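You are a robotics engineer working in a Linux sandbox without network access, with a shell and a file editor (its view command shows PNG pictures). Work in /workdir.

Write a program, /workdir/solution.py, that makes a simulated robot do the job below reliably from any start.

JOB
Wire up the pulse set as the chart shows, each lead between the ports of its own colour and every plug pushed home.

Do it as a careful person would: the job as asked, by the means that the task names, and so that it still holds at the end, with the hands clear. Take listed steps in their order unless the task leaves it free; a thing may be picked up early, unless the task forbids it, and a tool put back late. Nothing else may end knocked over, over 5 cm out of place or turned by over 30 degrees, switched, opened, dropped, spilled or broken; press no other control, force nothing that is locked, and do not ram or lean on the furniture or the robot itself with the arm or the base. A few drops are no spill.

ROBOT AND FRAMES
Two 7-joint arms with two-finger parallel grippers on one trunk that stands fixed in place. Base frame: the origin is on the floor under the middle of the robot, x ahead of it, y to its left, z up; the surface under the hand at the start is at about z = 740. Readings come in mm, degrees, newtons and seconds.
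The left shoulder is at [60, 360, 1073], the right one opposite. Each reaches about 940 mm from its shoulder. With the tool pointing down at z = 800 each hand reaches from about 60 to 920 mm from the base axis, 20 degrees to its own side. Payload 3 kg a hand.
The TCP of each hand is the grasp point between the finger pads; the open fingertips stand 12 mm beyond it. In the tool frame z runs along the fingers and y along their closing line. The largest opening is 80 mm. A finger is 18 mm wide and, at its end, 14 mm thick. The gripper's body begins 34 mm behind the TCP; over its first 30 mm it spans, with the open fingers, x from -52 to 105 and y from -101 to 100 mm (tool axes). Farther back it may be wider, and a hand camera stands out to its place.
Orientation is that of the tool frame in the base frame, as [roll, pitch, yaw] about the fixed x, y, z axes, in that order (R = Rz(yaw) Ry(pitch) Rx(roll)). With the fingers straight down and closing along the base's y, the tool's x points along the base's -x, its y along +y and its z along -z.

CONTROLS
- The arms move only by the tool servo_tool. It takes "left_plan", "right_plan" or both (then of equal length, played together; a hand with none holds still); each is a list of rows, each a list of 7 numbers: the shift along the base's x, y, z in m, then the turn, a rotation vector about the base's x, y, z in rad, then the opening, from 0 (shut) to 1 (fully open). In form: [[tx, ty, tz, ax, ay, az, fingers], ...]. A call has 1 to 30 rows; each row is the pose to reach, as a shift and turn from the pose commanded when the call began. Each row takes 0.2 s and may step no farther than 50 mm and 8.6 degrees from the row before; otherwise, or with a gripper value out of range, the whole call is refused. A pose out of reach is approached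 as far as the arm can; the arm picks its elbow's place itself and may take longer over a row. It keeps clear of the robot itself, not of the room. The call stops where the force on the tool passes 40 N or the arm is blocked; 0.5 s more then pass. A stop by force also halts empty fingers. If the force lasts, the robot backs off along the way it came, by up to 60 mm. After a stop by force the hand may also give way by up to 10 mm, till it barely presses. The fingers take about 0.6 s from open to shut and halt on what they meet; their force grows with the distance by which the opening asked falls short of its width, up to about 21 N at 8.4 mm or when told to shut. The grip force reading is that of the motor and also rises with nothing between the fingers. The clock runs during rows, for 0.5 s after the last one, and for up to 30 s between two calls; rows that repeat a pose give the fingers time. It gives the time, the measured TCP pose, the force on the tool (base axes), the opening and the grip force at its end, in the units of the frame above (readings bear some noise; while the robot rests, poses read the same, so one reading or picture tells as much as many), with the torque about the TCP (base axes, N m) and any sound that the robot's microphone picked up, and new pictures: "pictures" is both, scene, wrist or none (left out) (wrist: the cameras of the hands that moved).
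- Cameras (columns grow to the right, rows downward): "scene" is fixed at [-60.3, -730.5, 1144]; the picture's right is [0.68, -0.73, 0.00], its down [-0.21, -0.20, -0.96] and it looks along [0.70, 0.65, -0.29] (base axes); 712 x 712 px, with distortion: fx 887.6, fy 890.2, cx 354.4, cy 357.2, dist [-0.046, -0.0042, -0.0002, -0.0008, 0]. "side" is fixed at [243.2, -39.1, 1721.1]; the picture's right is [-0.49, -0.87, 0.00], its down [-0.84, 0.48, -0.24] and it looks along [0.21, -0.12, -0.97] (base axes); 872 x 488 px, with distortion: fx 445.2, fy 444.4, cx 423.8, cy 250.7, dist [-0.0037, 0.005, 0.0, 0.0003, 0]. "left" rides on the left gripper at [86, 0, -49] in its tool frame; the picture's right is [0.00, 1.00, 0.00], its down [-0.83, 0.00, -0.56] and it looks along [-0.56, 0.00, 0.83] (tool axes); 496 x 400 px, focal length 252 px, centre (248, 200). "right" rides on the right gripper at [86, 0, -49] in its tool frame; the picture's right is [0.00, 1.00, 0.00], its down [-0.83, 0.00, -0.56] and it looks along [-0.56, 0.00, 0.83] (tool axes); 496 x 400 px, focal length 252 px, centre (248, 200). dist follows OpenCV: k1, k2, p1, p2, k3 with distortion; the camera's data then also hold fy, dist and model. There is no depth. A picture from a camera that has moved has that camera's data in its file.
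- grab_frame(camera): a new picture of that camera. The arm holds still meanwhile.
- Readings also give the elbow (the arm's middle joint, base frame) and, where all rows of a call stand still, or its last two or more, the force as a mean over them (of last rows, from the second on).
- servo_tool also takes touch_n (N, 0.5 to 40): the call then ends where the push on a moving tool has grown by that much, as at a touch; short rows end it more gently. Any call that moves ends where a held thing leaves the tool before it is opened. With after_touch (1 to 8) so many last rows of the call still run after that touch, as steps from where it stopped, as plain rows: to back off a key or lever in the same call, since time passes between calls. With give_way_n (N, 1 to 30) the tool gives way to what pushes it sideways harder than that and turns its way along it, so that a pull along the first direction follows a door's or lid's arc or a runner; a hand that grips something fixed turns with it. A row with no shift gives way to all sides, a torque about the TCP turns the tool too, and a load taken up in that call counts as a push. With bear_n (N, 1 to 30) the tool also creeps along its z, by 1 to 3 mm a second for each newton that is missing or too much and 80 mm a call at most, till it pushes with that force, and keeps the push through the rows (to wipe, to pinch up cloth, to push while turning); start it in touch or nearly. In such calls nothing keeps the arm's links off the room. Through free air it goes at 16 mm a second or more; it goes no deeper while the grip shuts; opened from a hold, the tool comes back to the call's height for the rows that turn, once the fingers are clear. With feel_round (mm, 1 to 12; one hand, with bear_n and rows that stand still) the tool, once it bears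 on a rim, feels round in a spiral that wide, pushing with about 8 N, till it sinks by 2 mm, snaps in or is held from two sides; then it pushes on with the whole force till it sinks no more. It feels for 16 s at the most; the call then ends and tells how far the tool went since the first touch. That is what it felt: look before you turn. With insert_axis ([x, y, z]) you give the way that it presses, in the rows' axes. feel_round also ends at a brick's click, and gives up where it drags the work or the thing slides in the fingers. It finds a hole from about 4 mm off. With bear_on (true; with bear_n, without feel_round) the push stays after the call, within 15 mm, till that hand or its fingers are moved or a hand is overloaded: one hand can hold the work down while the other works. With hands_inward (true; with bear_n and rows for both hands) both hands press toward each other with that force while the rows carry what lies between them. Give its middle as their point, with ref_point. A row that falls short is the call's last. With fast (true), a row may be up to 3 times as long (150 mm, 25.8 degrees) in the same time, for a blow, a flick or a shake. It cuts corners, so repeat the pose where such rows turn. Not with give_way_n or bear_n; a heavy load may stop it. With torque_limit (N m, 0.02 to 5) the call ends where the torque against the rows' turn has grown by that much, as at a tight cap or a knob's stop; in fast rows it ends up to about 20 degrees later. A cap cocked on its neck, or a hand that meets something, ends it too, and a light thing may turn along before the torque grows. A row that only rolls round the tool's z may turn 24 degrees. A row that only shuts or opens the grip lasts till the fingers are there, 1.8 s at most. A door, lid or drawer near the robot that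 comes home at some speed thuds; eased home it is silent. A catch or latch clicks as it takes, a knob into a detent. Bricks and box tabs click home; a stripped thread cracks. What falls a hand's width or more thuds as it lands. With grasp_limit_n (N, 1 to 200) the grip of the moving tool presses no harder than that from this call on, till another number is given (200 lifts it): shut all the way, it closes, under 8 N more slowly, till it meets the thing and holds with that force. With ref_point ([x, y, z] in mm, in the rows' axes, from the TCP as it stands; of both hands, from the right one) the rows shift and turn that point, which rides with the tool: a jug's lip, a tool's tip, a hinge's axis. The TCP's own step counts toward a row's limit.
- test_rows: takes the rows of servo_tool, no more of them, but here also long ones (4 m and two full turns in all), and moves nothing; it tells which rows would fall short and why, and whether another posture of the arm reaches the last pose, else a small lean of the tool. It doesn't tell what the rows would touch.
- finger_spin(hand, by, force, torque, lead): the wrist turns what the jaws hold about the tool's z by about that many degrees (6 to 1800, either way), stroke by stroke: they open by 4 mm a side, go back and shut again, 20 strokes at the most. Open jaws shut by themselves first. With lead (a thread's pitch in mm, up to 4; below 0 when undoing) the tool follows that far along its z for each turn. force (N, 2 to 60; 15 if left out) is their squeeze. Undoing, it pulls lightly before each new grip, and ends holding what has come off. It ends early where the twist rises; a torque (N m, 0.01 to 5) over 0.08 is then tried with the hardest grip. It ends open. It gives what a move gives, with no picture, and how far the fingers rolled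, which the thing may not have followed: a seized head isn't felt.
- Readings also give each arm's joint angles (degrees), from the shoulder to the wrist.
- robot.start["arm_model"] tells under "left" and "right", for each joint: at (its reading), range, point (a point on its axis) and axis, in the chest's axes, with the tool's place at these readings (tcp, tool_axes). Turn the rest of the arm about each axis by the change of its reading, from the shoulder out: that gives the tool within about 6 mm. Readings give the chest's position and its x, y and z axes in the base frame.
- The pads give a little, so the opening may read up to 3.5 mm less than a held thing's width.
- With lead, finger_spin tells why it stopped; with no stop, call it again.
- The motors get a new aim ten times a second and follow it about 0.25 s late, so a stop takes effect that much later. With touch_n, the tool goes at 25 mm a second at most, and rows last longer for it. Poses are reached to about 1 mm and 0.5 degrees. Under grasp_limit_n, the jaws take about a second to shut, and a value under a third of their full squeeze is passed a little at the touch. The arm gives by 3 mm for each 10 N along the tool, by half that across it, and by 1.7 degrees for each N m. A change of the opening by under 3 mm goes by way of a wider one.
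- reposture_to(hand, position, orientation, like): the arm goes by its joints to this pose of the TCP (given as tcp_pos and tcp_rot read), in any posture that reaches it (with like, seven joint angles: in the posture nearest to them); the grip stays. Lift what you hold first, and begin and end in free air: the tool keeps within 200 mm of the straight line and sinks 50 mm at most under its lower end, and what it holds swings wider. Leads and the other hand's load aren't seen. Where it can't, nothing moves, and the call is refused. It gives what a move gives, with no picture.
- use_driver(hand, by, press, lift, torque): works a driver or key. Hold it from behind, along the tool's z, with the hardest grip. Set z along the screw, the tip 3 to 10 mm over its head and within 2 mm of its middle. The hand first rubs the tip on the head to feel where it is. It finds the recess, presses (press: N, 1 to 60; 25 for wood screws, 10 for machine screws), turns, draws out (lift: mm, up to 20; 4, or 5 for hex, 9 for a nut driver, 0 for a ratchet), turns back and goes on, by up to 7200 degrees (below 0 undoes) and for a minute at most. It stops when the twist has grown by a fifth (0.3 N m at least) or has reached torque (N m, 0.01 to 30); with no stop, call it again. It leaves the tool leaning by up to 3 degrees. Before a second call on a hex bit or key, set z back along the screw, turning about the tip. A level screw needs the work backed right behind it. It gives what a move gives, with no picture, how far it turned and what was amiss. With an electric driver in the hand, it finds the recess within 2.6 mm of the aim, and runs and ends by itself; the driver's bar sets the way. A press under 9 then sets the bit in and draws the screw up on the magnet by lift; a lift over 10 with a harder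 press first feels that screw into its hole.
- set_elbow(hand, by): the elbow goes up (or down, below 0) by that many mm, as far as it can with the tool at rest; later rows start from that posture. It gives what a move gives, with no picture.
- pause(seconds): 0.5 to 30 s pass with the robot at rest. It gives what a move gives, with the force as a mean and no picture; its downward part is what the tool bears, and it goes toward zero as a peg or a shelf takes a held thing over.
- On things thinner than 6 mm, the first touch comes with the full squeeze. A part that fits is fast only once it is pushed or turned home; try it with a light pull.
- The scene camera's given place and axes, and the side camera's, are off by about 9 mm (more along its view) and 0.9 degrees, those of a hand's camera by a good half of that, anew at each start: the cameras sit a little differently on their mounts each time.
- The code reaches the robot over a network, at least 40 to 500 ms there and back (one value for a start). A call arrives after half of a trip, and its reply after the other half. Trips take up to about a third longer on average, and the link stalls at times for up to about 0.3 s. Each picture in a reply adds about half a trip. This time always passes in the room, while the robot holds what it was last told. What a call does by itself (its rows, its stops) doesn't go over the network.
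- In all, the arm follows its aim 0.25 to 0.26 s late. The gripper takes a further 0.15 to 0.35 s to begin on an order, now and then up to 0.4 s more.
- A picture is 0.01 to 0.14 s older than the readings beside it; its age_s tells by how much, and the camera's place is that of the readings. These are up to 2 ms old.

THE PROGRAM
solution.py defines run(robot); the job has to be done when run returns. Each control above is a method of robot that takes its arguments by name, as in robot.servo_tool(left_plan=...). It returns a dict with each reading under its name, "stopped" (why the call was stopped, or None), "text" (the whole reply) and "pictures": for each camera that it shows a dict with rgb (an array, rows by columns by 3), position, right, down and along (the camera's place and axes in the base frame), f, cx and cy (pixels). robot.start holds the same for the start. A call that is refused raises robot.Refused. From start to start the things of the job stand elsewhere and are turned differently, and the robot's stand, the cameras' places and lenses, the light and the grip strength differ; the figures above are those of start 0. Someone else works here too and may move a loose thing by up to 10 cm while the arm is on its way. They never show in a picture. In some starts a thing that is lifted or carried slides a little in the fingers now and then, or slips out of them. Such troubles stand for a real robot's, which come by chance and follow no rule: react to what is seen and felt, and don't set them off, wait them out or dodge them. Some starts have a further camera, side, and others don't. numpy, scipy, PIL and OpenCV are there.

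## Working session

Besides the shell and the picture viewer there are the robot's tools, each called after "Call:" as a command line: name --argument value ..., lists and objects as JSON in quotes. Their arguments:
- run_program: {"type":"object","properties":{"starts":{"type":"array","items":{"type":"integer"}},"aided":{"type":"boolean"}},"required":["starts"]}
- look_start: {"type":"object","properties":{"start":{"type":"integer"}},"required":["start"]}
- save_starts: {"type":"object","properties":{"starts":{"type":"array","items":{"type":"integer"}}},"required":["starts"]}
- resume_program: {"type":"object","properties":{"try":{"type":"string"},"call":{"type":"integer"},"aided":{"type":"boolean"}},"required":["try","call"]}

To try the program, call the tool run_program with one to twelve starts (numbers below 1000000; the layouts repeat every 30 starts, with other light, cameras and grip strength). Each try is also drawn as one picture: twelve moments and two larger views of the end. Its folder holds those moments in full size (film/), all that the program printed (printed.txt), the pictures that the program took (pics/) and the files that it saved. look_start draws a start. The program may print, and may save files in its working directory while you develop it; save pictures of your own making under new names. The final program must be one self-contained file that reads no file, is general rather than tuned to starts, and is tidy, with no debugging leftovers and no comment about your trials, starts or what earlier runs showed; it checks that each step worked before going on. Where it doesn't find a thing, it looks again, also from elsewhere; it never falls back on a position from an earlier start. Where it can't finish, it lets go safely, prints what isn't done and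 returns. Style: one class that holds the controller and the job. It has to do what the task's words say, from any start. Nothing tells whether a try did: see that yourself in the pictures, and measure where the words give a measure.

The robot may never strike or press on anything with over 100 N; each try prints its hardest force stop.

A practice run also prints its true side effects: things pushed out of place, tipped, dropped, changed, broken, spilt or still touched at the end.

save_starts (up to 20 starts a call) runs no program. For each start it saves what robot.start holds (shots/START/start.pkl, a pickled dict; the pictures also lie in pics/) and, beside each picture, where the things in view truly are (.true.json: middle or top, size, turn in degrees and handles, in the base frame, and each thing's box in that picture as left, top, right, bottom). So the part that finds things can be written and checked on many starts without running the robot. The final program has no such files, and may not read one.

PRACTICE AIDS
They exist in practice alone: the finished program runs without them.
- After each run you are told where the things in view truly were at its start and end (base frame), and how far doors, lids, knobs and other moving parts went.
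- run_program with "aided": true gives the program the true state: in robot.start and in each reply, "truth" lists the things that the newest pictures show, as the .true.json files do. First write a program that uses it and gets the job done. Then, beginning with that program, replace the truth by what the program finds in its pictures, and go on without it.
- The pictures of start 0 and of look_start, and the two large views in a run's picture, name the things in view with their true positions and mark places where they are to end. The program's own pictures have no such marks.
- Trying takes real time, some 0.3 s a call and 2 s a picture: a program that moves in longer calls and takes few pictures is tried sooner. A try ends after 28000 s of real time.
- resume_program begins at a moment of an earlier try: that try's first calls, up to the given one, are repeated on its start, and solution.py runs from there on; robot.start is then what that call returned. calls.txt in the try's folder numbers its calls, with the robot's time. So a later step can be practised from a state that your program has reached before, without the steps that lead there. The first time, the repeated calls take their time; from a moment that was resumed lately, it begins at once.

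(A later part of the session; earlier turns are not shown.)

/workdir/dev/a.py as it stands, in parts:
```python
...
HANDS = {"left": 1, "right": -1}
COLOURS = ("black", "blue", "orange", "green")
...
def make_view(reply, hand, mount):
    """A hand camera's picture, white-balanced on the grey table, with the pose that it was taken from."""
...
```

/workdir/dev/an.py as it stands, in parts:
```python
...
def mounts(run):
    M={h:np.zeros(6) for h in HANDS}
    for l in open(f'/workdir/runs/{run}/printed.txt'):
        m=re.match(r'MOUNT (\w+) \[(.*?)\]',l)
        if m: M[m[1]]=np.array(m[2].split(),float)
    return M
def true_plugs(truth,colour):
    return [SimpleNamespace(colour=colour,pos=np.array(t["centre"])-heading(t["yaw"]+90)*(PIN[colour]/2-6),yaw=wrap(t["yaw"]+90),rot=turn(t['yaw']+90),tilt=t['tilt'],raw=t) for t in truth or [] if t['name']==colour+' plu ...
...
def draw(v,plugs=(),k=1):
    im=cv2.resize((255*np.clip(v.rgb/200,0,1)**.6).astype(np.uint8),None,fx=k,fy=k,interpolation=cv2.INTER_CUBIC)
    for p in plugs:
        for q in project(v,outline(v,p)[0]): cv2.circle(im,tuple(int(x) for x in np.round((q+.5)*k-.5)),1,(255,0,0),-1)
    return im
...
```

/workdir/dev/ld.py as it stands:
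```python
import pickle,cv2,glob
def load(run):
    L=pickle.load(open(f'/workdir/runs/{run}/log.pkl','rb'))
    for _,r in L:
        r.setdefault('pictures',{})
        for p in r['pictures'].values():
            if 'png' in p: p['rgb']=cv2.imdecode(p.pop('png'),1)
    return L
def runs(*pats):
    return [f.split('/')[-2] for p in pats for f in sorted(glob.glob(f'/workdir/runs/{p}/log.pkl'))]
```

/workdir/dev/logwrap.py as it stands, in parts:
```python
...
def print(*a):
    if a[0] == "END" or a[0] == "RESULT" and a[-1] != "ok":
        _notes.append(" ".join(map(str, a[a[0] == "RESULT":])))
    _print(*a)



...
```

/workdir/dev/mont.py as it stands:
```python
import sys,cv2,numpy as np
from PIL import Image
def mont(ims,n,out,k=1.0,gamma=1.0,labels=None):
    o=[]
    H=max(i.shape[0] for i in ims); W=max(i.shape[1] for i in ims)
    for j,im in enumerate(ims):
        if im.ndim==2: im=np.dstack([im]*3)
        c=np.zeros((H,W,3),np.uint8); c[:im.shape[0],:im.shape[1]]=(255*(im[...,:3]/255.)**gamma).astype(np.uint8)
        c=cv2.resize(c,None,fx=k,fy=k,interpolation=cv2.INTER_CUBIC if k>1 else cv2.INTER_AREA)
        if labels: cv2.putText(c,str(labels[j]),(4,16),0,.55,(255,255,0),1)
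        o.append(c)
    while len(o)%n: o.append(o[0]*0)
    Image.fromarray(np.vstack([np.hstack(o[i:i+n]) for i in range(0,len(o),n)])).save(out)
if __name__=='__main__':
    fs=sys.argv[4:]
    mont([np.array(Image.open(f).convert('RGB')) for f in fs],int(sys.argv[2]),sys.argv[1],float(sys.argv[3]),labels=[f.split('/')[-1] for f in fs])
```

Call:
run_program --starts '[1,2,3,4,5,6]' --aided true

```text
start 1: the program ran to its end; ended at 645 s after 250 calls; force stops 0; side effects: none; picture: runs/022_start1/film.png
truly, at the start (base frame, mm): black lead middle [404.0, -25.0, 743.0]; black plug middle [499.0, -66.0, 746.0], turned -87.0 degrees; black plug middle [494.0, 27.0, 746.0], turned -87.0 degrees; blue lead middle [455.0, 106.0, 743.0]; blue plug middle [581.0, -41.0, 746.0], turned -99.0 degrees; blue plug middle [621.0, 205.0, 746.0], turned -99.0 degrees; orange lead middle [385.0, -258.0, 742.0]; orange plug middle [506.0, -108.0, 746.0], turned -79.0 degrees; orange plug middle [555.0, -352.0, 746.0], turned -79.0 degrees; green lead middle [496.0, -92.0, 743.0]; green plug middle [601.0, -83.0, 746.0], turned -112.0 degrees; green plug middle [567.0, -170.0, 746.0], turned -112.0 degrees; orange palm pad middle [711.0, -348.0, 770.0], turned -100.0 degrees; battery pack middle [712.0, 104.0, 763.0], turned -87.0 degrees; tone speaker middle [737.0, -238.0, 765.0], turned -92.0 degrees; yellow peg middle [420.0, 341.0, 761.0], turned 90.0 degrees
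truly, at the end (base frame, mm): black lead middle [555.0, 42.0, 755.0]; black plug middle [654.0, -2.0, 767.0], turned -82.0 degrees; black plug middle [636.0, 100.0, 766.0], turned -87.0 degrees; blue lead middle [548.0, 61.0, 749.0]; blue plug middle [663.0, -47.0, 766.0], turned -82.0 degrees; blue plug middle [705.0, 201.0, 766.0], turned -81.0 degrees; orange lead middle [503.0, -218.0, 749.0]; orange plug middle [669.0, -93.0, 766.0], turned -82.0 degrees; orange plug middle [634.0, -333.0, 766.0], turned -101.0 degrees; green lead middle [585.0, -185.0, 752.0]; green plug middle [675.0, -139.0, 766.0], turned -82.0 degrees; green plug middle [679.0, -236.0, 766.0], turned -92.0 degrees; red peg middle [420.0, 413.0, 761.0], turned 90.0 degrees; white peg middle [420.0, 377.0, 761.0], turned 90.0 degrees; peg block middle [400.0, 395.0, 748.0], turned -90.0 degrees; bear arm middle [493.0, 400.0, 748.0], turned -86.0 degrees
47 -0.53]
   #244 plug_in>push_home>move 630.8 l [655.0, -2.3, 776.8] [179.9, 0.6, -171.9] F [-8.09, 5.2, 4.61] o 12.1 {'bear_n': 4.0}
PUSH 4.0 [ 4.51  0.16 -0.6 ] sunk -0.4 
   #245 plug_in>push_home>move 633.5 l [658.9, -1.7, 776.8] [-179.9, 0.3, -171.7] F [-7.7, 4.76, 6.24] o 12.1 {'bear_n': 6.0}
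        ! ['heard: snap']
PUSH 6.0 [ 8.39  0.26 -0.71] sunk -0.5 SNAP
   #246 connect>plug_in>move 634.9 l [658.9, -1.7, 776.9] [-179.9, 0.2, -171.8] F [-5.4, 3.7, 1.9] o 12.1 
   #247 plug_in>let_go>move 637.1 l [658.9, -1.7, 777.0] [-179.8, 0.2, -171.9] F [-0.18, 0.42, 0.07] o 24.2 
   #248 let_go>rise>move 638.7 l [659.0, -2.1, 818.1] [179.8, 0.0, -171.9] F [0.9, -0.5, 0.7] o 24.2 
RESULT ('black', 'controller') ok
   #249 park>rise>move 640.6 l [659.9, -3.0, 889.6] [179.9, 0.0, -171.9] F [0.6, -0.2, -0.3] o 24.2 
   #250 run>park>move 645.4 l [418.2, 479.0, 959.3] [-179.9, -0.2, -179.8] F [-0.4, 0.0, 0.2] o 79.6 
END 8 1
                                                                                                                                                                                                                                                                                                                                                                                                                                                                                                                                                                                                                                                                                                                                                                                                                                                                                                                                                                                                                                                                                                                                                                                                                                                                                                                                                                                                                                                                                                                                                            
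('black', 'controller') the plug has to be gripped anew; END 8 1

start 2: the program ran to its end; ended at 561 s after 248 calls; force stops 0; side effects: none; picture: runs/022_start2/film.png
truly, at the start (base frame, mm): black lead middle [489.0, 41.0, 743.0]; black plug middle [586.0, 6.0, 746.0], turned -83.0 degrees; black plug middle [575.0, 98.0, 746.0], turned -83.0 degrees; blue lead middle [412.0, 74.0, 741.0]; blue plug middle [541.0, -69.0, 746.0], turned -98.0 degrees; blue plug middle [575.0, 177.0, 746.0], turned -98.0 degrees; orange lead middle [466.0, -211.0, 742.0]; orange plug middle [631.0, -89.0, 746.0], turned -99.0 degrees; orange plug middle [593.0, -335.0, 746.0], turned -99.0 degrees; green lead middle [518.0, -235.0, 743.0]; green plug middle [577.0, -146.0, 746.0], turned -60.0 degrees; green plug middle [624.0, -227.0, 746.0], turned -60.0 degrees; blue palm pad middle [752.0, 210.0, 770.0], turned -69.0 degrees; battery pack middle [750.0, 84.0, 763.0], turned -91.0 degrees; orange palm pad middle [760.0, -343.0, 770.0], turned -88.0 degrees; tone speaker middle [756.0, -234.0, 765.0], turned -96.0 degrees
truly, at the end (base frame, mm): black lead middle [585.0, 41.0, 754.0]; black plug middle [679.0, -6.0, 766.0], turned -93.0 degrees; black plug middle [674.0, 85.0, 767.0], turned -91.0 degrees; blue lead middle [528.0, 55.0, 749.0]; blue plug middle [678.0, -52.0, 766.0], turned -94.0 degrees; blue plug middle [678.0, 181.0, 766.0], turned -69.0 degrees; orange lead middle [533.0, -239.0, 749.0]; orange plug middle [674.0, -97.0, 766.0], turned -94.0 degrees; orange plug middle [680.0, -346.0, 766.0], turned -88.0 degrees; green lead middle [593.0, -188.0, 753.0]; green plug middle [671.0, -143.0, 766.0], turned -94.0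 degrees; green plug middle [700.0, -227.0, 766.0], turned -96.0 degrees; green peg middle [430.0, 449.0, 761.0], turned 90.0 degrees; purple peg middle [470.0, 449.0, 761.0], turned 90.0 degrees; pink peg middle [430.0, 413.0, 761.0], turned 90.0 degrees; red peg middle [470.0, 413.0, 761.0], turned 90.0 degrees
.1 
   #242 plug_in>push_home>move 547.9 r [680.0, -345.7, 777.0] [180.0, 0.3, -177.8] F [-8.26, -0.67, 5.99] o 12.3 {'bear_n': 6.0}
PUSH 6.0 [ 8.52  0.6  -0.51] sunk -0.9 
   #243 plug_in>push_home>move 550.7 r [683.9, -345.5, 777.0] [-179.9, 0.3, -177.8] F [-6.91, -1.02, 6.93] o 12.3 {'bear_n': 7.5}
        ! ['heard: snap']
PUSH 7.5 [12.43  0.62 -0.51] sunk -0.9 SNAP
   #244 connect>plug_in>move 552.0 r [683.9, -345.5, 777.0] [-179.9, 0.2, -177.8] F [-5.9, -1.8, 5.0] o 12.3 
   #245 plug_in>let_go>move 554.3 r [683.8, -345.6, 777.0] [180.0, 0.3, -177.8] F [0.04, -0.1, 0.04] o 24.3 
   #246 let_go>rise>move 555.7 r [684.6, -346.2, 818.7] [180.0, 0.3, -177.8] F [-1.0, 1.3, 0.7] o 24.3 
RESULT ('orange', 'box') ok
   #247 park>rise>move 557.5 r [682.8, -346.6, 890.6] [180.0, 0.3, -177.8] F [0.7, -0.6, -0.1] o 24.3 
   #248 run>park>move 560.5 r [423.0, -478.0, 960.7] [-179.9, -0.1, -180.0] F [-0.6, -1.0, -0.3] o 79.7 
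END 8 1
                                                                                                                                                                                                                                                                                                                                                                                                                                                                                                                                                                                                                                                                                                                                                                                                                                                                                                                                                                                                                                                                                                                                                                                                                                                                                                                                                                                                                                                                                                                                                            
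('orange', 'box') the plug has to be gripped anew; END 8 1

start 3: the program ran to its end; ended at 873 s after 334 calls; force stops 0; side effects: none; picture: runs/022_start3/film.png
truly, at the start (base frame, mm): black lead middle [504.0, 4.0, 744.0]; black plug middle [604.0, -23.0, 746.0], turned -79.0 degrees; black plug middle [585.0, 68.0, 746.0], turned -78.0 degrees; blue lead middle [528.0, 109.0, 742.0]; blue plug middle [683.0, -8.0, 746.0], turned -87.0 degrees; blue plug middle [670.0, 241.0, 746.0], turned -87.0 degrees; orange lead middle [533.0, -167.0, 742.0]; orange plug middle [681.0, -43.0, 746.0], turned -90.0 degrees; orange plug middle [681.0, -292.0, 746.0], turned -90.0 degrees; green lead middle [598.0, -186.0, 743.0]; green plug middle [700.0, -159.0, 746.0], turned -101.0 degrees; green plug middle [682.0, -250.0, 746.0], turned -101.0 degrees; blue palm pad middle [806.0, 263.0, 770.0], turned -67.0 degrees; yellow peg middle [520.0, 391.0, 761.0], turned 90.0 degrees; orange palm pad middle [803.0, -294.0, 770.0], turned -81.0 degrees; blue peg middle [480.0, 391.0, 761.0], turned 90.0 degrees
truly, at the end (base frame, mm): black lead middle [654.0, 87.0, 754.0]; black plug middle [742.0, 46.0, 767.0], turned -95.0 degrees; black plug middle [749.0, 125.0, 766.0], turned -85.0 degrees; blue lead middle [588.0, 99.0, 749.0]; blue plug middle [740.0, 0.0, 766.0], turned -95.0 degrees; blue plug middle [735.0, 231.0, 766.0], turned -66.0 degrees; orange lead middle [586.0, -173.0, 749.0]; orange plug middle [736.0, -46.0, 766.0], turned -95.0 degrees; orange plug middle [725.0, -306.0, 766.0], turned -81.0 degrees; green lead middle [645.0, -146.0, 753.0]; green plug middle [732.0, -92.0, 766.0], turned -95.0 degrees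; green plug middle [743.0, -193.0, 766.0], turned -82.0 degrees; pink peg middle [480.0, 463.0, 761.0], turned 90.0 degrees; green peg middle [480.0, 499.0, 761.0], turned 90.0 degrees; orange peg middle [480.0, 427.0, 761.0], turned 90.0 degrees; red peg middle [520.0, 463.0, 761.0], turned 90.0 degrees
9, -1.0, 5.96] o 11.9 {'bear_n': 6.0}
PUSH 6.0 [ 8.95  0.02 -0.18] sunk -0.8 
   #329 plug_in>push_home>move 863.1 r [726.9, -305.9, 776.6] [179.9, 1.0, -170.7] F [-8.1, -1.15, 7.44] o 11.9 {'bear_n': 7.5}
        ! ['heard: snap']
PUSH 7.5 [11.71  0.18 -0.38] sunk -0.6 SNAP
   #330 connect>plug_in>move 864.3 r [726.9, -305.9, 776.7] [179.9, 0.8, -170.7] F [-6.2, -1.5, 3.6] o 11.9 
   #331 plug_in>let_go>move 866.4 r [726.9, -305.9, 776.7] [179.9, 0.9, -170.7] F [-0.4, -0.13, 0.11] o 24.1 
   #332 let_go>rise>move 867.8 r [728.6, -306.7, 818.9] [179.9, 0.9, -170.7] F [-0.5, 0.1, 0.4] o 24.1 
RESULT ('orange', 'box') ok
   #333 park>rise>move 869.7 r [727.2, -304.9, 888.7] [179.9, 0.9, -170.7] F [0.0, 0.8, 0.2] o 24.1 
   #334 run>park>move 873.1 r [422.7, -479.9, 959.8] [179.7, -0.2, 179.8] F [-0.2, 0.4, -1.3] o 79.7 
END 8 3
                                                                                                                                                                                                                                                                                                                                                                                                                                                                                                                                                                                                                                                                                                                                                                                                                                                                                                                                                                                                                                                                                                                                                                                                                                                                                                       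                                                                                                                                                                                                                                                     
('orange', 'box') the plug has to be gripped anew; ('orange', 'box') the plug has to be gripped anew; ('orange', 'box') the plug has to be gripped anew; END 8 3

start 4: the program ran to its end; ended at 637 s after 229 calls; force stops 0; side effects: none; picture: runs/022_start4/film.png
truly, at the start (base frame, mm): black lead middle [363.0, 151.0, 743.0]; black plug middle [453.0, 101.0, 746.0], turned -92.0 degrees; black plug middle [457.0, 194.0, 746.0], turned -92.0 degrees; blue lead middle [317.0, 129.0, 743.0]; blue plug middle [495.0, 57.0, 746.0], turned -79.0 degrees; blue plug middle [421.0, 292.0, 746.0], turned -72.0 degrees; orange lead middle [313.0, -101.0, 743.0]; orange plug middle [473.0, 4.0, 746.0], turned -94.0 degrees; orange plug middle [446.0, -242.0, 746.0], turned -97.0 degrees; green lead middle [299.0, 23.0, 745.0]; green plug middle [391.0, 71.0, 746.0], turned -92.0 degrees; green plug middle [396.0, -23.0, 746.0], turned -90.0 degrees; blue palm pad middle [615.0, 302.0, 770.0], turned -90.0 degrees; battery pack middle [589.0, 196.0, 763.0], turned -80.0 degrees; yellow peg middle [320.0, 441.0, 761.0], turned 90.0 degrees; tone speaker middle [618.0, -136.0, 765.0], turned -94.0 degrees
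truly, at the end (base frame, mm): black lead middle [435.0, 128.0, 755.0]; black plug middle [537.0, 95.0, 767.0], turned -93.0 degrees; black plug middle [513.0, 183.0, 767.0], turned -80.0 degrees; blue lead middle [401.0, 139.0, 747.0]; blue plug middle [532.0, 75.0, 746.0], turned -50.0 degrees; blue plug middle [535.0, 302.0, 766.0], turned -90.0 degrees; orange lead middle [409.0, -117.0, 749.0]; orange plug middle [534.0, 3.0, 766.0], turned -93.0 degrees; orange plug middle [576.0, -247.0, 766.0], turned -96.0 degrees; green lead middle [453.0, -91.0, 753.0]; green plug middle [531.0, -42.0, 766.0], turned -93.0 degrees; green plug middle [560.0, -131.0, 766.0], turned -94.0 degrees; bear arm middle [393.0, 500.0, 748.0], turned -86.0 degrees; white peg middle [320.0, 477.0, 761.0], turned 90.0 degrees; red peg middle [320.0, 513.0, 761.0], turned 90.0 degrees; yellow peg middle [320.0, 441.0, 761.0], turned 90.0 degrees
t get down to the plug
RESULT ('blue', 'controller') the fingers can't get down to the plug
   #226 back_out>let_go>move 624.9 r [533.6, 76.1, 802.2] [179.9, 2.9, -140.3] F [0.11, 0.45, 0.2] o 23.8 
   #227 let_go>rise>move 626.5 r [533.5, 76.6, 820.1] [179.9, 2.9, -140.3] F [0.3, -0.3, -0.7] o 23.8 
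   #228 look_over>look>move 629.1 r [541.5, 71.8, 889.0] [-179.8, -7.9, -179.9] F [-0.09, 0.08, 0.18] o 80.1 {'pictures': 'wrist'}
STOCK {'bla': [(518, 184, 18, 0.48), (537, 303, 3, 0.35), (657, -181, -10, 0.33), (563, -135, -12, 0.32), (349, 155, -119, 0.32)], 'blu': [(531, 73, 38, 0.67)], 'ora': [(668, -207, -173, 0.33)]} 8
   #229 run>park>move 636.8 r [422.2, -479.3, 959.9] [179.9, -0.1, -179.9] F [0.6, 0.5, 0.1] o 80.1 
END 7 4
                                                                                                                                                                                                                                                                                                                                                                                                                                                                                                                                                                                                                                                                                                                                                                                                                                                                                                                                                                                                                                                                                                                                                                                                                                                                                                                                                                                                                                                                                                                                                            
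('blue', 'controller') the fingers can't get down to the plug; ('blue', 'controller') the fingers can't get down to the plug; ('blue', 'controller') the fingers can't get down to the plug; ('blue', 'controller') the fingers can't get down to the plug; END 7 4

start 5: the program ran to its end; ended at 564 s after 229 calls; force stops 0; side effects: none; picture: runs/022_start5/film.png
truly, at the start (base frame, mm): black lead middle [459.0, 201.0, 743.0]; black plug middle [531.0, 127.0, 746.0], turned -109.0 degrees; black plug middle [562.0, 215.0, 746.0], turned -109.0 degrees; blue lead middle [367.0, 130.0, 742.0]; blue plug middle [541.0, 47.0, 746.0], turned -76.0 degrees; blue plug middle [479.0, 288.0, 746.0], turned -76.0 degrees; orange lead middle [406.0, -138.0, 742.0]; orange plug middle [546.0, -5.0, 746.0], turned -87.0 degrees; orange plug middle [561.0, -254.0, 746.0], turned -87.0 degrees; green lead middle [523.0, -65.0, 743.0]; green plug middle [620.0, -23.0, 746.0], turned -93.0 degrees; green plug middle [615.0, -116.0, 746.0], turned -93.0 degrees; tone speaker middle [715.0, -131.0, 765.0], turned -84.0 degrees; orange palm pad middle [713.0, -236.0, 770.0], turned -96.0 degrees; battery pack middle [709.0, 182.0, 763.0], turned -91.0 degrees; yellow peg middle [420.0, 441.0, 761.0], turned 90.0 degrees
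truly, at the end (base frame, mm): black lead middle [559.0, 138.0, 754.0]; black plug middle [666.0, 105.0, 766.0], turned -95.0 degrees; black plug middle [633.0, 184.0, 766.0], turned -91.0 degrees; blue lead middle [546.0, 186.0, 749.0]; blue plug middle [663.0, 60.0, 766.0], turned -96.0 degrees; blue plug middle [726.0, 303.0, 766.0], turned -81.0 degrees; orange lead middle [499.0, -104.0, 749.0]; orange plug middle [659.0, 14.0, 766.0], turned -96.0 degrees; orange plug middle [634.0, -227.0, 766.0], turned -96.0 degrees; green lead middle [563.0, -85.0, 753.0]; green plug middle [655.0, -32.0, 766.0], turned -96.0 degrees; green plug middle [657.0, -137.0, 766.0], turned -84.0 degrees; white peg middle [420.0, 477.0, 761.0], turned 90.0 degrees; red peg middle [420.0, 513.0, 761.0], turned 90.0 degrees; yellow peg middle [420.0, 441.0, 761.0], turned 90.0 degrees; orange peg middle [380.0, 477.0, 761.0], turned 90.0 degrees
16] o 12.0 {'bear_n': 4.0}
PUSH 4.0 [ 6.12  0.09 -1.06] sunk -0.4 
   #223 plug_in>push_home>move 549.8 l [657.7, 13.9, 776.7] [179.8, -0.4, 173.9] F [-7.44, 3.28, 5.72] o 12.0 {'bear_n': 6.0}
PUSH 6.0 [ 8.14  0.12 -0.87] sunk -0.8 
   #224 plug_in>push_home>move 552.7 l [662.0, 13.5, 776.6] [179.8, -0.3, 173.8] F [-6.04, 3.18, 7.2] o 12.0 {'bear_n': 7.5}
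        ! ['heard: snap']
PUSH 7.5 [12.48  0.13 -0.93] sunk -0.7 SNAP
   #225 connect>plug_in>move 553.9 l [662.0, 13.5, 776.6] [179.8, -0.4, 173.8] F [-4.2, 2.1, 5.1] o 12.0 
   #226 plug_in>let_go>move 555.8 l [662.0, 13.5, 776.7] [179.8, -0.4, 173.8] F [-0.2, -0.04, 0.03] o 24.1 
   #227 let_go>rise>move 557.3 l [662.3, 14.0, 817.0] [179.8, -0.7, 173.8] F [0.6, -0.5, -0.9] o 24.1 
RESULT ('orange', 'controller') ok
   #228 park>rise>move 559.1 l [661.3, 13.2, 889.6] [179.9, -0.7, 173.8] F [-0.1, -0.2, -0.3] o 24.1 
   #229 run>park>move 563.6 l [420.4, 480.2, 961.2] [180.0, 0.1, -179.9] F [0.6, -0.9, -1.0] o 80.0 
END 8 0
                                                                                                                                                                                                                                                                                                                                                                                                                                                                                                                                                                                                                                                                                                                                                                                                                                                                                                                                                                                                                                                                                                                                                                                                                                                                                                                                                                                                                                                                                                                                                            
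END 8 0

start 6: the program ran to its end; ended at 519 s after 221 calls; force stops 0; side effects: none; picture: runs/022_start6/film.png
truly, at the start (base frame, mm): black lead middle [501.0, 174.0, 743.0]; black plug middle [588.0, 119.0, 746.0], turned -95.0 degrees; black plug middle [597.0, 212.0, 746.0], turned -95.0 degrees; blue lead middle [451.0, 137.0, 742.0]; blue plug middle [624.0, 51.0, 746.0], turned -77.0 degrees; blue plug middle [566.0, 293.0, 746.0], turned -77.0 degrees; orange lead middle [437.0, -116.0, 742.0]; orange plug middle [579.0, 15.0, 746.0], turned -87.0 degrees; orange plug middle [591.0, -234.0, 746.0], turned -87.0 degrees; green lead middle [512.0, -122.0, 743.0]; green plug middle [609.0, -81.0, 746.0], turned -94.0 degrees; green plug middle [604.0, -174.0, 746.0], turned -94.0 degrees; blue palm pad middle [749.0, 306.0, 770.0], turned -86.0 degrees; orange palm pad middle [762.0, -244.0, 770.0], turned -105.0 degrees; yellow peg middle [470.0, 441.0, 761.0], turned 90.0 degrees; bear body middle [658.0, 504.0, 754.0], turned -82.0 degrees
truly, at the end (base frame, mm): black lead middle [584.0, 153.0, 754.0]; black plug middle [667.0, 92.0, 766.0], turned -90.0 degrees; black plug middle [679.0, 196.0, 767.0], turned -102.0 degrees; blue lead middle [522.0, 163.0, 749.0]; blue plug middle [669.0, 46.0, 766.0], turned -90.0 degrees; blue plug middle [670.0, 299.0, 766.0], turned -86.0 degrees; orange lead middle [526.0, -103.0, 749.0]; orange plug middle [668.0, 0.0, 766.0], turned -90.0 degrees; orange plug middle [685.0, -221.0, 766.0], turned -106.0 degrees; green lead middle [586.0, -95.0, 754.0]; green plug middle [669.0, -46.0, 766.0], turned -90.0 degrees; green plug middle [691.0, -131.0, 766.0], turned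 -89.0 degrees; orange peg middle [430.0, 477.0, 761.0], turned 90.0 degrees; pink peg middle [430.0, 513.0, 761.0], turned 90.0 degrees; blue peg middle [430.0, 441.0, 761.0], turned 90.0 degrees; white peg middle [470.0, 477.0, 761.0], turned 90.0 degrees
5.13] o 12.1 {'bear_n': 4.0}
PUSH 4.0 [ 6.5   0.25 -0.04] sunk -0.7 
   #215 plug_in>push_home>move 506.2 l [669.1, 45.9, 777.1] [-180.0, 1.5, 180.0] F [-6.94, 3.63, 5.41] o 12.1 {'bear_n': 6.0}
PUSH 6.0 [ 9.    0.3  -0.24] sunk -0.5 
   #216 plug_in>push_home>move 508.8 l [673.2, 45.6, 777.3] [179.8, 1.1, -179.8] F [-7.12, 4.42, 7.29] o 12.1 {'bear_n': 7.5}
        ! ['heard: snap']
PUSH 7.5 [13.02  0.13 -0.2 ] sunk -0.8 SNAP
   #217 connect>plug_in>move 510.0 l [673.2, 45.7, 777.3] [179.9, 1.1, -179.9] F [-3.6, 1.5, 3.9] o 12.1 
   #218 plug_in>let_go>move 511.8 l [673.2, 45.7, 777.4] [179.9, 1.1, -179.9] F [-0.28, 0.23, -0.05] o 24.4 
   #219 let_go>rise>move 513.1 l [672.2, 45.3, 817.6] [179.9, 1.1, -179.9] F [-0.2, -0.1, -0.4] o 24.4 
RESULT ('blue', 'controller') ok
   #220 park>rise>move 515.0 l [673.0, 45.1, 890.3] [179.9, 1.1, -179.9] F [0.4, -0.1, 0.5] o 24.4 
   #221 run>park>move 519.2 l [419.2, 479.9, 959.3] [180.0, -0.2, 179.7] F [0.6, 0.2, -0.6] o 79.8 
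END 8 0
                                                                                                                                                                                                                                                                                                                                                                                                                                                                                                                                                                                                                                                                                                                                                                                                                                                                                                                                                                                                                                                                                                                                                                                                                                                                                                                                                                                                                                                                                                                                                            
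END 8 0
```

```bash
cd /workdir; grep -E '^(CONNECT|PLUG|RESULT)' runs/022_start4/printed.txt | cut -c1-150; for s in 1 2 3; do grep -E '^(CONNECT|PLUG|RESULT|HELD)|pick>rise' runs/022_start$s/printed.txt | grep -B4 anew | cut -c1-150; done; grep -h SNAP runs/022_*/printed.txt | awk '{print $2}' | sort | uniq -c; ls runs/022_start4/pics | tail -30 | tr '\n' ' '
```

```text
CONNECT ('black', 'box') left [457. 194. 746.] -2 [529. 186. 766.] 10
PLUG [457.3 194.1 746.5] -1.9 0.72 0.72 0.68 dz -0.2 pitch 0.3
RESULT ('black', 'box') ok
CONNECT ('blue', 'box') left [420. 293. 746.] 18 [550. 302. 766.] 0
PLUG [419.8 292.  746.5] 18.2 0.74 0.74 0.71 dz 0.0 pitch -0.8
RESULT ('blue', 'box') ok
CONNECT ('green', 'box') right [394. -23. 746.] 1 [ 573. -133.  766.] -4
PLUG [394.4 -22.9 746.5] 0.8 0.77 0.78 0.78 dz -0.3 pitch -1.4
RESULT ('green', 'box') ok
CONNECT ('orange', 'box') right [ 446. -241.  746.] -9 [ 590. -249.  766.] -6
PLUG [ 445.  -241.3  746.5] -6.4 0.67 0.70 0.73 dz 1.9 pitch 1.1
RESULT ('orange', 'box') ok
CONNECT ('orange', 'controller') right [472.   5. 746.] -6 [546.   3. 766.] -1
PLUG [472.1   4.6 746.5] -4.6 0.71 0.71 0.73 dz 0.7 pitch 0.9
RESULT ('orange', 'controller') ok
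CONNECT ('green', 'controller') right [407.  64. 746.] 75 [544. -43. 766.] -3
PLUG [432.7  51.3 746.5] 79.2 0.63 0.68 0.74 dz 1.1 pitch -5.4
RESULT ('green', 'controller') ok
CONNECT ('blue', 'controller') right [494.  57. 746.] 15 [548.  49. 766.] -2
PLUG [528.5  72.8 746.5] 42.2 0.77 0.77 0.80 dz 0.6 pitch 1.2
RESULT ('blue', 'controller') the fingers can't get down to the plug
CONNECT ('black', 'controller') right [468.  94. 746.] -2 [551.  94. 766.] -2
PLUG [467.3  93.6 746.5] -0.8 0.63 0.67 0.66 dz 0.9 pitch 4.2
RESULT ('black', 'controller') ok
CONNECT ('blue', 'controller') right [529.  72. 746.] 43 [549.  47. 766.] -2
PLUG [530.6  73.7 746.5] 40.4 0.69 0.71 0.72 dz 0.9 pitch 1.8
RESULT ('blue', 'controller') the fingers can't get down to the plug
CONNECT ('blue', 'controller') right [531.  74. 746.] 40 [551.  49. 766.] -3
PLUG [530.5  73.1 746.5] 39.7 0.71 0.71 0.75 dz 0.5 pitch 5.1
RESULT ('blue', 'controller') the fingers can't get down to the plug
CONNECT ('blue', 'controller') right [531.  73. 746.] 39 [551.  49. 766.] -3
PLUG [530.4  73.4 746.5] 40.1 0.75 0.75 0.74 dz 0.4 pitch 0.5
RESULT ('blue', 'controller') the fingers can't get down to the plug
CONNECT ('black', 'controller') left [ 538. -114.  746.] -57 [671.   1. 766.] 7
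PLUG [ 566.4 -124.4  746.5] -63.5 0.48 0.60 0.69 dz 3.7 pitch 6.2
HELD [ 3.7  -0.   10.65] [ 4.29 -0.1  10.68] 0.64
   #184 pick>rise>move 488.9 l [566.1, -125.6, 818.9] [-179.9, 3.0, 115.7] F [-1.3, 0.4, -0.7] o 12.2 
RESULT ('black', 'controller') the plug has to be gripped anew
CONNECT ('orange', 'box') right [ 591. -335.  746.] -8 [ 695. -346.  766.] 2
PLUG [ 590.4 -334.8  746.5] -8.5 0.64 0.69 0.67 dz 2.4 pitch 3.5
HELD [ 4.68  0.   10.73] [ 5.27  0.12 10.73] 0.64
   #152 pick>rise>move 372.1 r [592.5, -333.9, 819.6] [-180.0, 3.4, 172.4] F [-1.0, 0.0, -0.4] o 12.4 
RESULT ('orange', 'box') the plug has to be gripped anew
CONNECT ('orange', 'box') right [ 677. -292.  746.] 1 [ 739. -304.  766.] 9
PLUG [ 678.4 -292.3  746.5] 0.7 0.54 0.58 0.64 dz 2.4 pitch 5.1
HELD [ 3.63 -0.   11.21] [ 3.75 -0.23 11.22] 0.6
   #129 pick>rise>move 405.2 r [678.5, -293.4, 821.4] [-180.0, 3.2, -179.3] F [0.3, 0.4, -0.6] o 11.7 
RESULT ('orange', 'box') the plug has to be gripped anew
--
CONNECT ('orange', 'box') right [ 613. -327.  746.] 2 [ 739. -304.  766.] 9
PLUG [ 612.5 -326.1  746.5] 3.3 0.59 0.65 0.69 dz 2.7 pitch 1.1
HELD [ 4.39 -0.    9.41] [ 5.96 -0.06  9.36] 0.65
   #260 pick>rise>move 715.8 r [613.1, -325.7, 820.4] [-179.5, 3.0, -176.5] F [0.1, -0.4, -0.8] o 11.8 
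RESULT ('orange', 'box') the plug has to be gripped anew
CONNECT ('orange', 'box') right [ 614. -324.  746.] 8 [ 739. -304.  766.] 9
PLUG [ 613.6 -324.3  746.5] 8.1 0.59 0.65 0.68 dz 2.6 pitch 2.0
HELD [ 4.86  0.   12.05] [ 5.52 -0.44 12.04] 0.64
   #286 pick>rise>move 768.3 r [613.7, -324.5, 819.8] [-179.8, 3.2, -171.9] F [0.2, 0.8, -0.3] o 11.7 
RESULT ('orange', 'box') the plug has to be gripped anew
     11 6.0
     25 7.5
     11 8.5
225_right.json 225_right.png 228_right.json 228_right.png 232_right.json 232_right.png 234_right.json 234_right.png 236_right.json 236_right.png 237_right.json 237_right.png 251_right.json 251_right.png 253_right.json 253_right.png 258_right.json 258_right.png 259_right.json 259_right.png 261_right.json 261_right.png 265_right.json 265_right.png 266_right.json 266_right.png 268_right.json 268_right.png 273_right.json 273_right.png 
```

View /workdir/runs/022_start4/film.png

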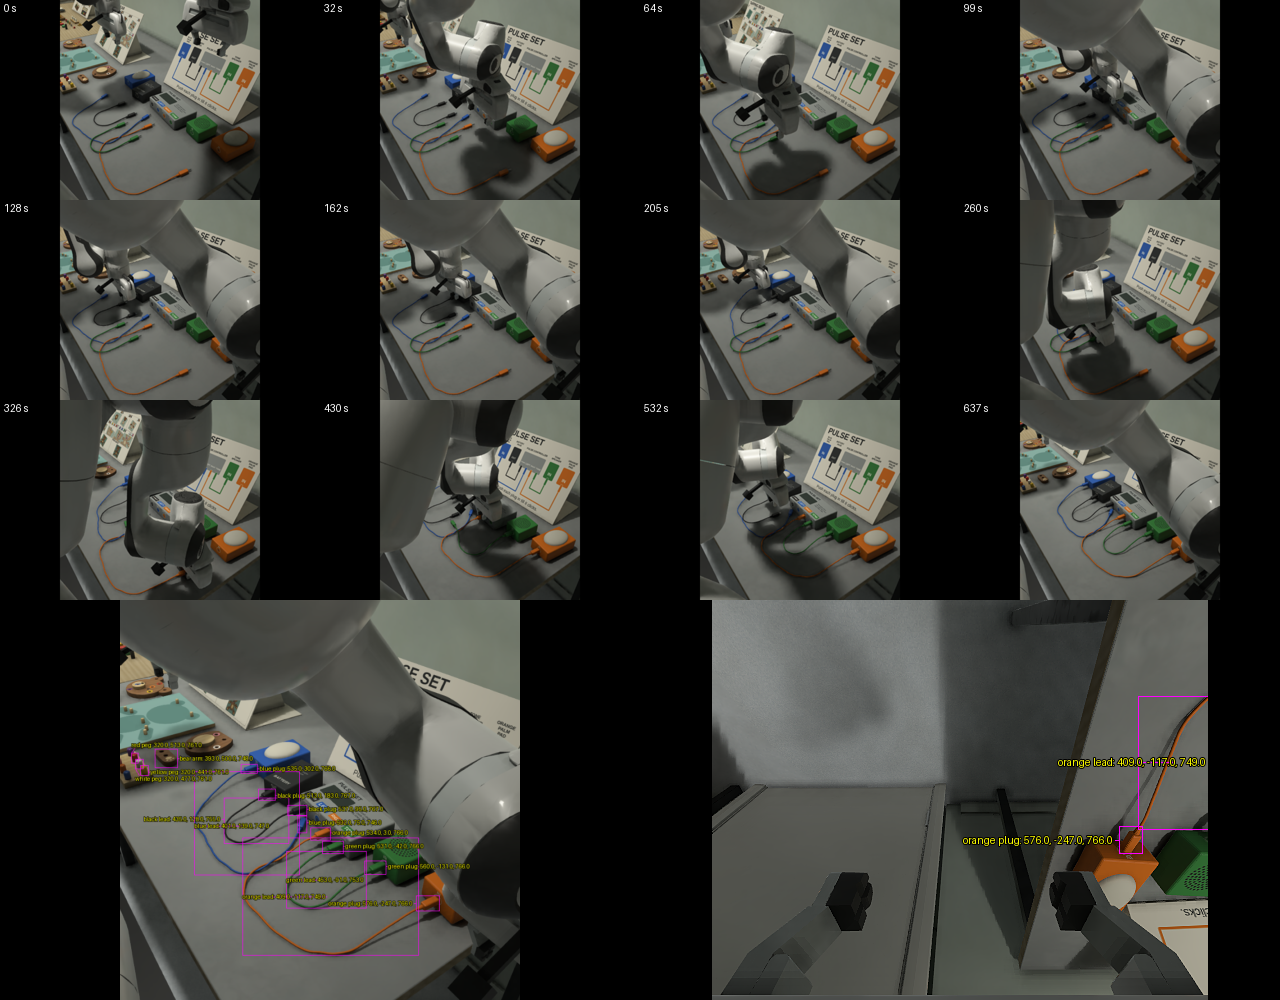

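```bash
cd /workdir/dev; sed -n "/CONNECT ('green', 'controller')/,/CONNECT ('black', 'controller')/p" ../runs/022_start4/printed.txt | cut -c1-170 | grep -vE '^(SLIP|GAP|RING)|line_up>move'; cat > an2.py <<'E'
from an import *
run=sys.argv[1]; L=load(run); M=mounts(run); a,b=int(sys.argv[2]),int(sys.argv[3]); ims=[];lab=[]
for k in range(a,min(b+1,len(L))):
    tag,r=L[k]
    for h in HANDS:
        if h in r['pictures']:
            print(k,tag.split('>')[-3],[(c[:3],*p.pos.round().astype(int).tolist(),int(p.yaw))+((p.tilt,) if p.tilt!=90 else ()) for c in (sys.argv[4].split(',') if len(sys.argv)>4 else COLOURS) for p in true_plugs(r.get('truth'),c)])
            ims.append(draw(make_view(r,h,M[h]))[:330]); lab.append('%d %s'%(k,tag.split('>')[-3]))
mont(ims,4 if len(ims)>6 else 3,'m.png',.8 if len(ims)>6 else 1,1,lab)
E
python3 an2.py 022_start4 128 170 blue,green
```

```text
CONNECT ('green', 'controller') right [407.  64. 746.] 75 [544. -43. 766.] -3
   #149 sight_plug>look>move 439.0 r [361.1, 71.0, 820.7] [179.9, -0.1, -105.4] F [-0.29, -0.24, -0.19] o 24.0 {'pictures': 'wrist'}
   #150 sight_plug>look>move 441.9 r [477.7, 38.4, 818.8] [179.9, 0.2, -97.2] F [0.77, -0.09, -0.1] o 24.0 {'pictures': 'wrist'}
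   #151 connect>pick>move 444.4 r [431.6, 51.4, 820.7] [-179.9, 2.8, -102.3] F [0.3, 0.0, 0.1] o 24.0 
   #152 pick>look>move 447.1 r [434.3, 60.8, 788.7] [180.0, 2.8, -102.3] F [-0.12, 0.19, -0.18] o 24.0 {'pictures': 'wrist', 'touch_n': 4}
PLUG [432.7  51.3 746.5] 79.2 0.63 0.68 0.74 dz 1.1 pitch -5.4
   #153 connect>pick>move 449.9 r [434.3, 55.5, 760.9] [-179.9, 3.1, -101.0] F [0.2, 0.6, -0.1] o 24.0 {'touch_n': 4}
   #154 connect>pick>move 451.5 r [433.7, 56.3, 757.0] [-179.9, 3.0, -101.0] F [-0.3, 0.5, -0.1] o 24.0 {'touch_n': 4}
   #155 connect>pick>move 453.2 r [433.7, 56.4, 757.1] [-179.9, 3.0, -101.0] F [-0.01, -0.14, 0.1] o 12.1 
   #156 pick>look>move 454.8 r [433.7, 56.4, 757.1] [-179.9, 3.0, -101.0] F [-0.17, 0.16, 0.04] o 12.1 {'pictures': 'wrist'}
HELD [ 5.78  0.   10.31] [ 4.94 -0.1  10.36] 0.57
   #157 pick>rise>move 457.4 r [433.9, 57.5, 819.4] [-180.0, 2.7, -100.9] F [-0.3, -1.2, -0.5] o 12.1 
   #158 sight_port>look>move 461.2 r [511.6, -3.2, 820.7] [179.8, 0.4, 176.9] F [0.07, -0.14, -0.3] o 12.1 {'pictures': 'wrist'}
   #160 line_up>look>move 468.0 r [492.3, -42.0, 776.2] [-180.0, 3.3, 177.6] F [0.18, -0.1, -0.06] o 12.1 {'pictures': 'wrist', 'touch_n': 4}
   #161 line_up>look>move 470.2 r [502.3, -42.0, 776.5] [179.8, 2.9, 178.0] F [0.32, -0.33, -0.04] o 12.1 {'pictures': 'wrist', 'touch_n': 4}
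   #168 plug_in>push_home>move 482.3 r [523.7, -43.5, 776.6] [179.6, 3.0, 177.7] F [0.0, 0.2, -0.3] o 12.1 
ENTER [ 3.21 -0.02 -0.  ]
   #169 plug_in>push_home>move 485.4 r [527.3, -43.4, 776.9] [179.8, 1.6, 177.8] F [-1.73, -1.84, 2.69] o 12.1 {'bear_n': 4.0}
PUSH 4.0 [ 6.53  0.22 -0.3 ] sunk -0.4 
   #170 plug_in>push_home>move 488.6 r [529.4, -43.6, 777.2] [179.8, 1.0, 177.9] F [-5.79, -1.88, 5.35] o 12.1 {'bear_n': 6.0}
PUSH 6.0 [ 8.52  0.14 -0.25] sunk -0.8 
   #171 plug_in>push_home>move 491.7 r [531.6, -43.8, 776.9] [179.8, 1.1, 177.9] F [-8.35, -1.97, 7.43] o 12.1 {'bear_n': 7.5}
PUSH 7.5 [10.75  0.03 -0.51] sunk -0.5 
   #172 plug_in>push_home>move 494.8 r [535.1, -43.8, 777.1] [180.0, 0.1, 177.9] F [-9.24, -3.72, 8.55] o 12.1 {'bear_n': 8.5}
        ! ['heard: snap']
PUSH 8.5 [14.04  0.12 -0.73] sunk -0.7 SNAP
   #173 connect>plug_in>move 496.5 r [535.1, -43.9, 777.1] [179.9, 0.1, 177.9] F [-4.3, -2.0, 5.2] o 12.1 
   #174 plug_in>let_go>move 498.9 r [535.1, -43.9, 777.1] [179.8, 0.1, 177.9] F [0.12, 0.06, 0.26] o 23.8 
   #175 let_go>rise>move 500.7 r [536.5, -42.3, 818.6] [179.8, 0.1, 177.9] F [0.7, 0.4, 0.0] o 23.8 
RESULT ('green', 'controller') ok
CONNECT ('blue', 'controller') right [494.  57. 746.] 15 [548.  49. 766.] -2
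   #176 sight_plug>look>move 503.3 r [476.3, 98.4, 821.2] [179.8, 0.1, -164.5] F [0.16, 0.29, 0.27] o 23.8 {'pictures': 'wrist'}
   #177 sight_plug>look>move 505.9 r [555.7, 33.5, 818.5] [180.0, 0.0, -138.1] F [0.49, -0.14, -0.05] o 23.8 {'pictures': 'wrist'}
   #178 connect>pick>move 508.3 r [528.5, 73.6, 820.5] [-179.8, 2.8, -138.1] F [0.3, 0.5, -0.8] o 23.8 
   #179 pick>look>move 510.4 r [532.2, 77.1, 802.2] [-179.8, 2.7, -138.1] F [-0.3, 0.4, 0.1] o 23.8 {'pictures': 'wrist', 'touch_n': 4}
        ! ["stopped in row 6 (right hand): the force on the tool changed by as much as was asked; the commanded pose now lies on the row's line, as far along as the tool 
PLUG [528.5  72.8 746.5] 42.2 0.77 0.77 0.80 dz 0.6 pitch 1.2
   #180 connect>pick>move 512.2 r [532.2, 76.7, 802.2] [-179.8, 2.7, -138.2] F [0.2, 0.0, 0.8] o 23.8 {'touch_n': 4}
        ! ["stopped in row 2 (right hand): the force on the tool changed by as much as was asked; the commanded pose now lies on the row's line, as far along as the tool 
blue lead, controller end: the fingers can't get down to the plug
RESULT ('blue', 'controller') the fingers can't get down to the plug
   #181 back_out>let_go>move 513.7 r [531.8, 75.9, 802.2] [-179.9, 2.7, -138.1] F [0.21, -0.06, -0.12] o 23.8 
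   #182 let_go>rise>move 515.4 r [533.1, 76.3, 821.4] [-179.9, 2.7, -138.1] F [0.3, 0.3, 0.5] o 23.8 
   #183 look_over>look>move 518.1 r [503.7, 56.3, 889.2] [-179.9, -7.7, -179.9] F [-0.12, -0.22, -0.38] o 80.1 {'pictures': 'wrist'}
STOCK {'bla': [(468, 94, -2, 0.86), (518, 184, 18, 0.48), (537, 303, 3, 0.35), (657, -181, -10, 0.33), (563, -135, -12, 0.32), (349, 155, -119, 0.32)], 'blu': [(529, 72, 
CONNECT ('black', 'controller') right [468.  94. 746.] -2 [551.  94. 766.] -2
131 pick [('blu', 494, 56, 746, 15), ('blu', 534, 302, 766, 0), ('gre', 408, 63, 747, 73), ('gre', 559, -131, 766, -4, 89)]
133 sight_port [('blu', 515, 56, 751, 48, 71), ('blu', 534, 302, 766, 0), ('gre', 410, 52, 751, 76, 71), ('gre', 559, -131, 766, -4, 89)]
135 line_up [('blu', 508, 56, 746, 22), ('blu', 534, 302, 766, 0), ('gre', 406, 55, 747, 70, 87), ('gre', 559, -131, 766, -4)]
136 line_up [('blu', 517, 59, 746, 25), ('blu', 534, 302, 766, 0), ('gre', 410, 56, 747, 80, 87), ('gre', 559, -131, 766, -4)]
149 sight_plug [('blu', 529, 72, 746, 44), ('blu', 534, 302, 766, 0), ('gre', 433, 51, 748, 80, 86), ('gre', 559, -131, 766, -4)]
150 sight_plug [('blu', 529, 72, 746, 44), ('blu', 534, 302, 766, 0), ('gre', 433, 51, 748, 80, 86), ('gre', 559, -131, 766, -4)]
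152 pick [('blu', 529, 72, 746, 44), ('blu', 534, 302, 766, 0), ('gre', 433, 51, 748, 80, 86), ('gre', 559, -131, 766, -4)]
156 pick [('blu', 529, 72, 746, 44), ('blu', 534, 302, 766, 0), ('gre', 433, 51, 747, 79, 86), ('gre', 559, -131, 766, -4)]
158 sight_port [('blu', 529, 72, 746, 44), ('blu', 534, 302, 766, 0), ('gre', 506, -3, 811, -3, 87), ('gre', 559, -131, 766, -4)]
160 line_up [('blu', 529, 72, 746, 44), ('blu', 534, 302, 766, 0), ('gre', 487, -42, 766, -2), ('gre', 559, -131, 766, -4)]
161 line_up [('blu', 529, 72, 746, 44), ('blu', 534, 302, 766, 0), ('gre', 497, -42, 766, -2), ('gre', 559, -131, 766, -4)]
```

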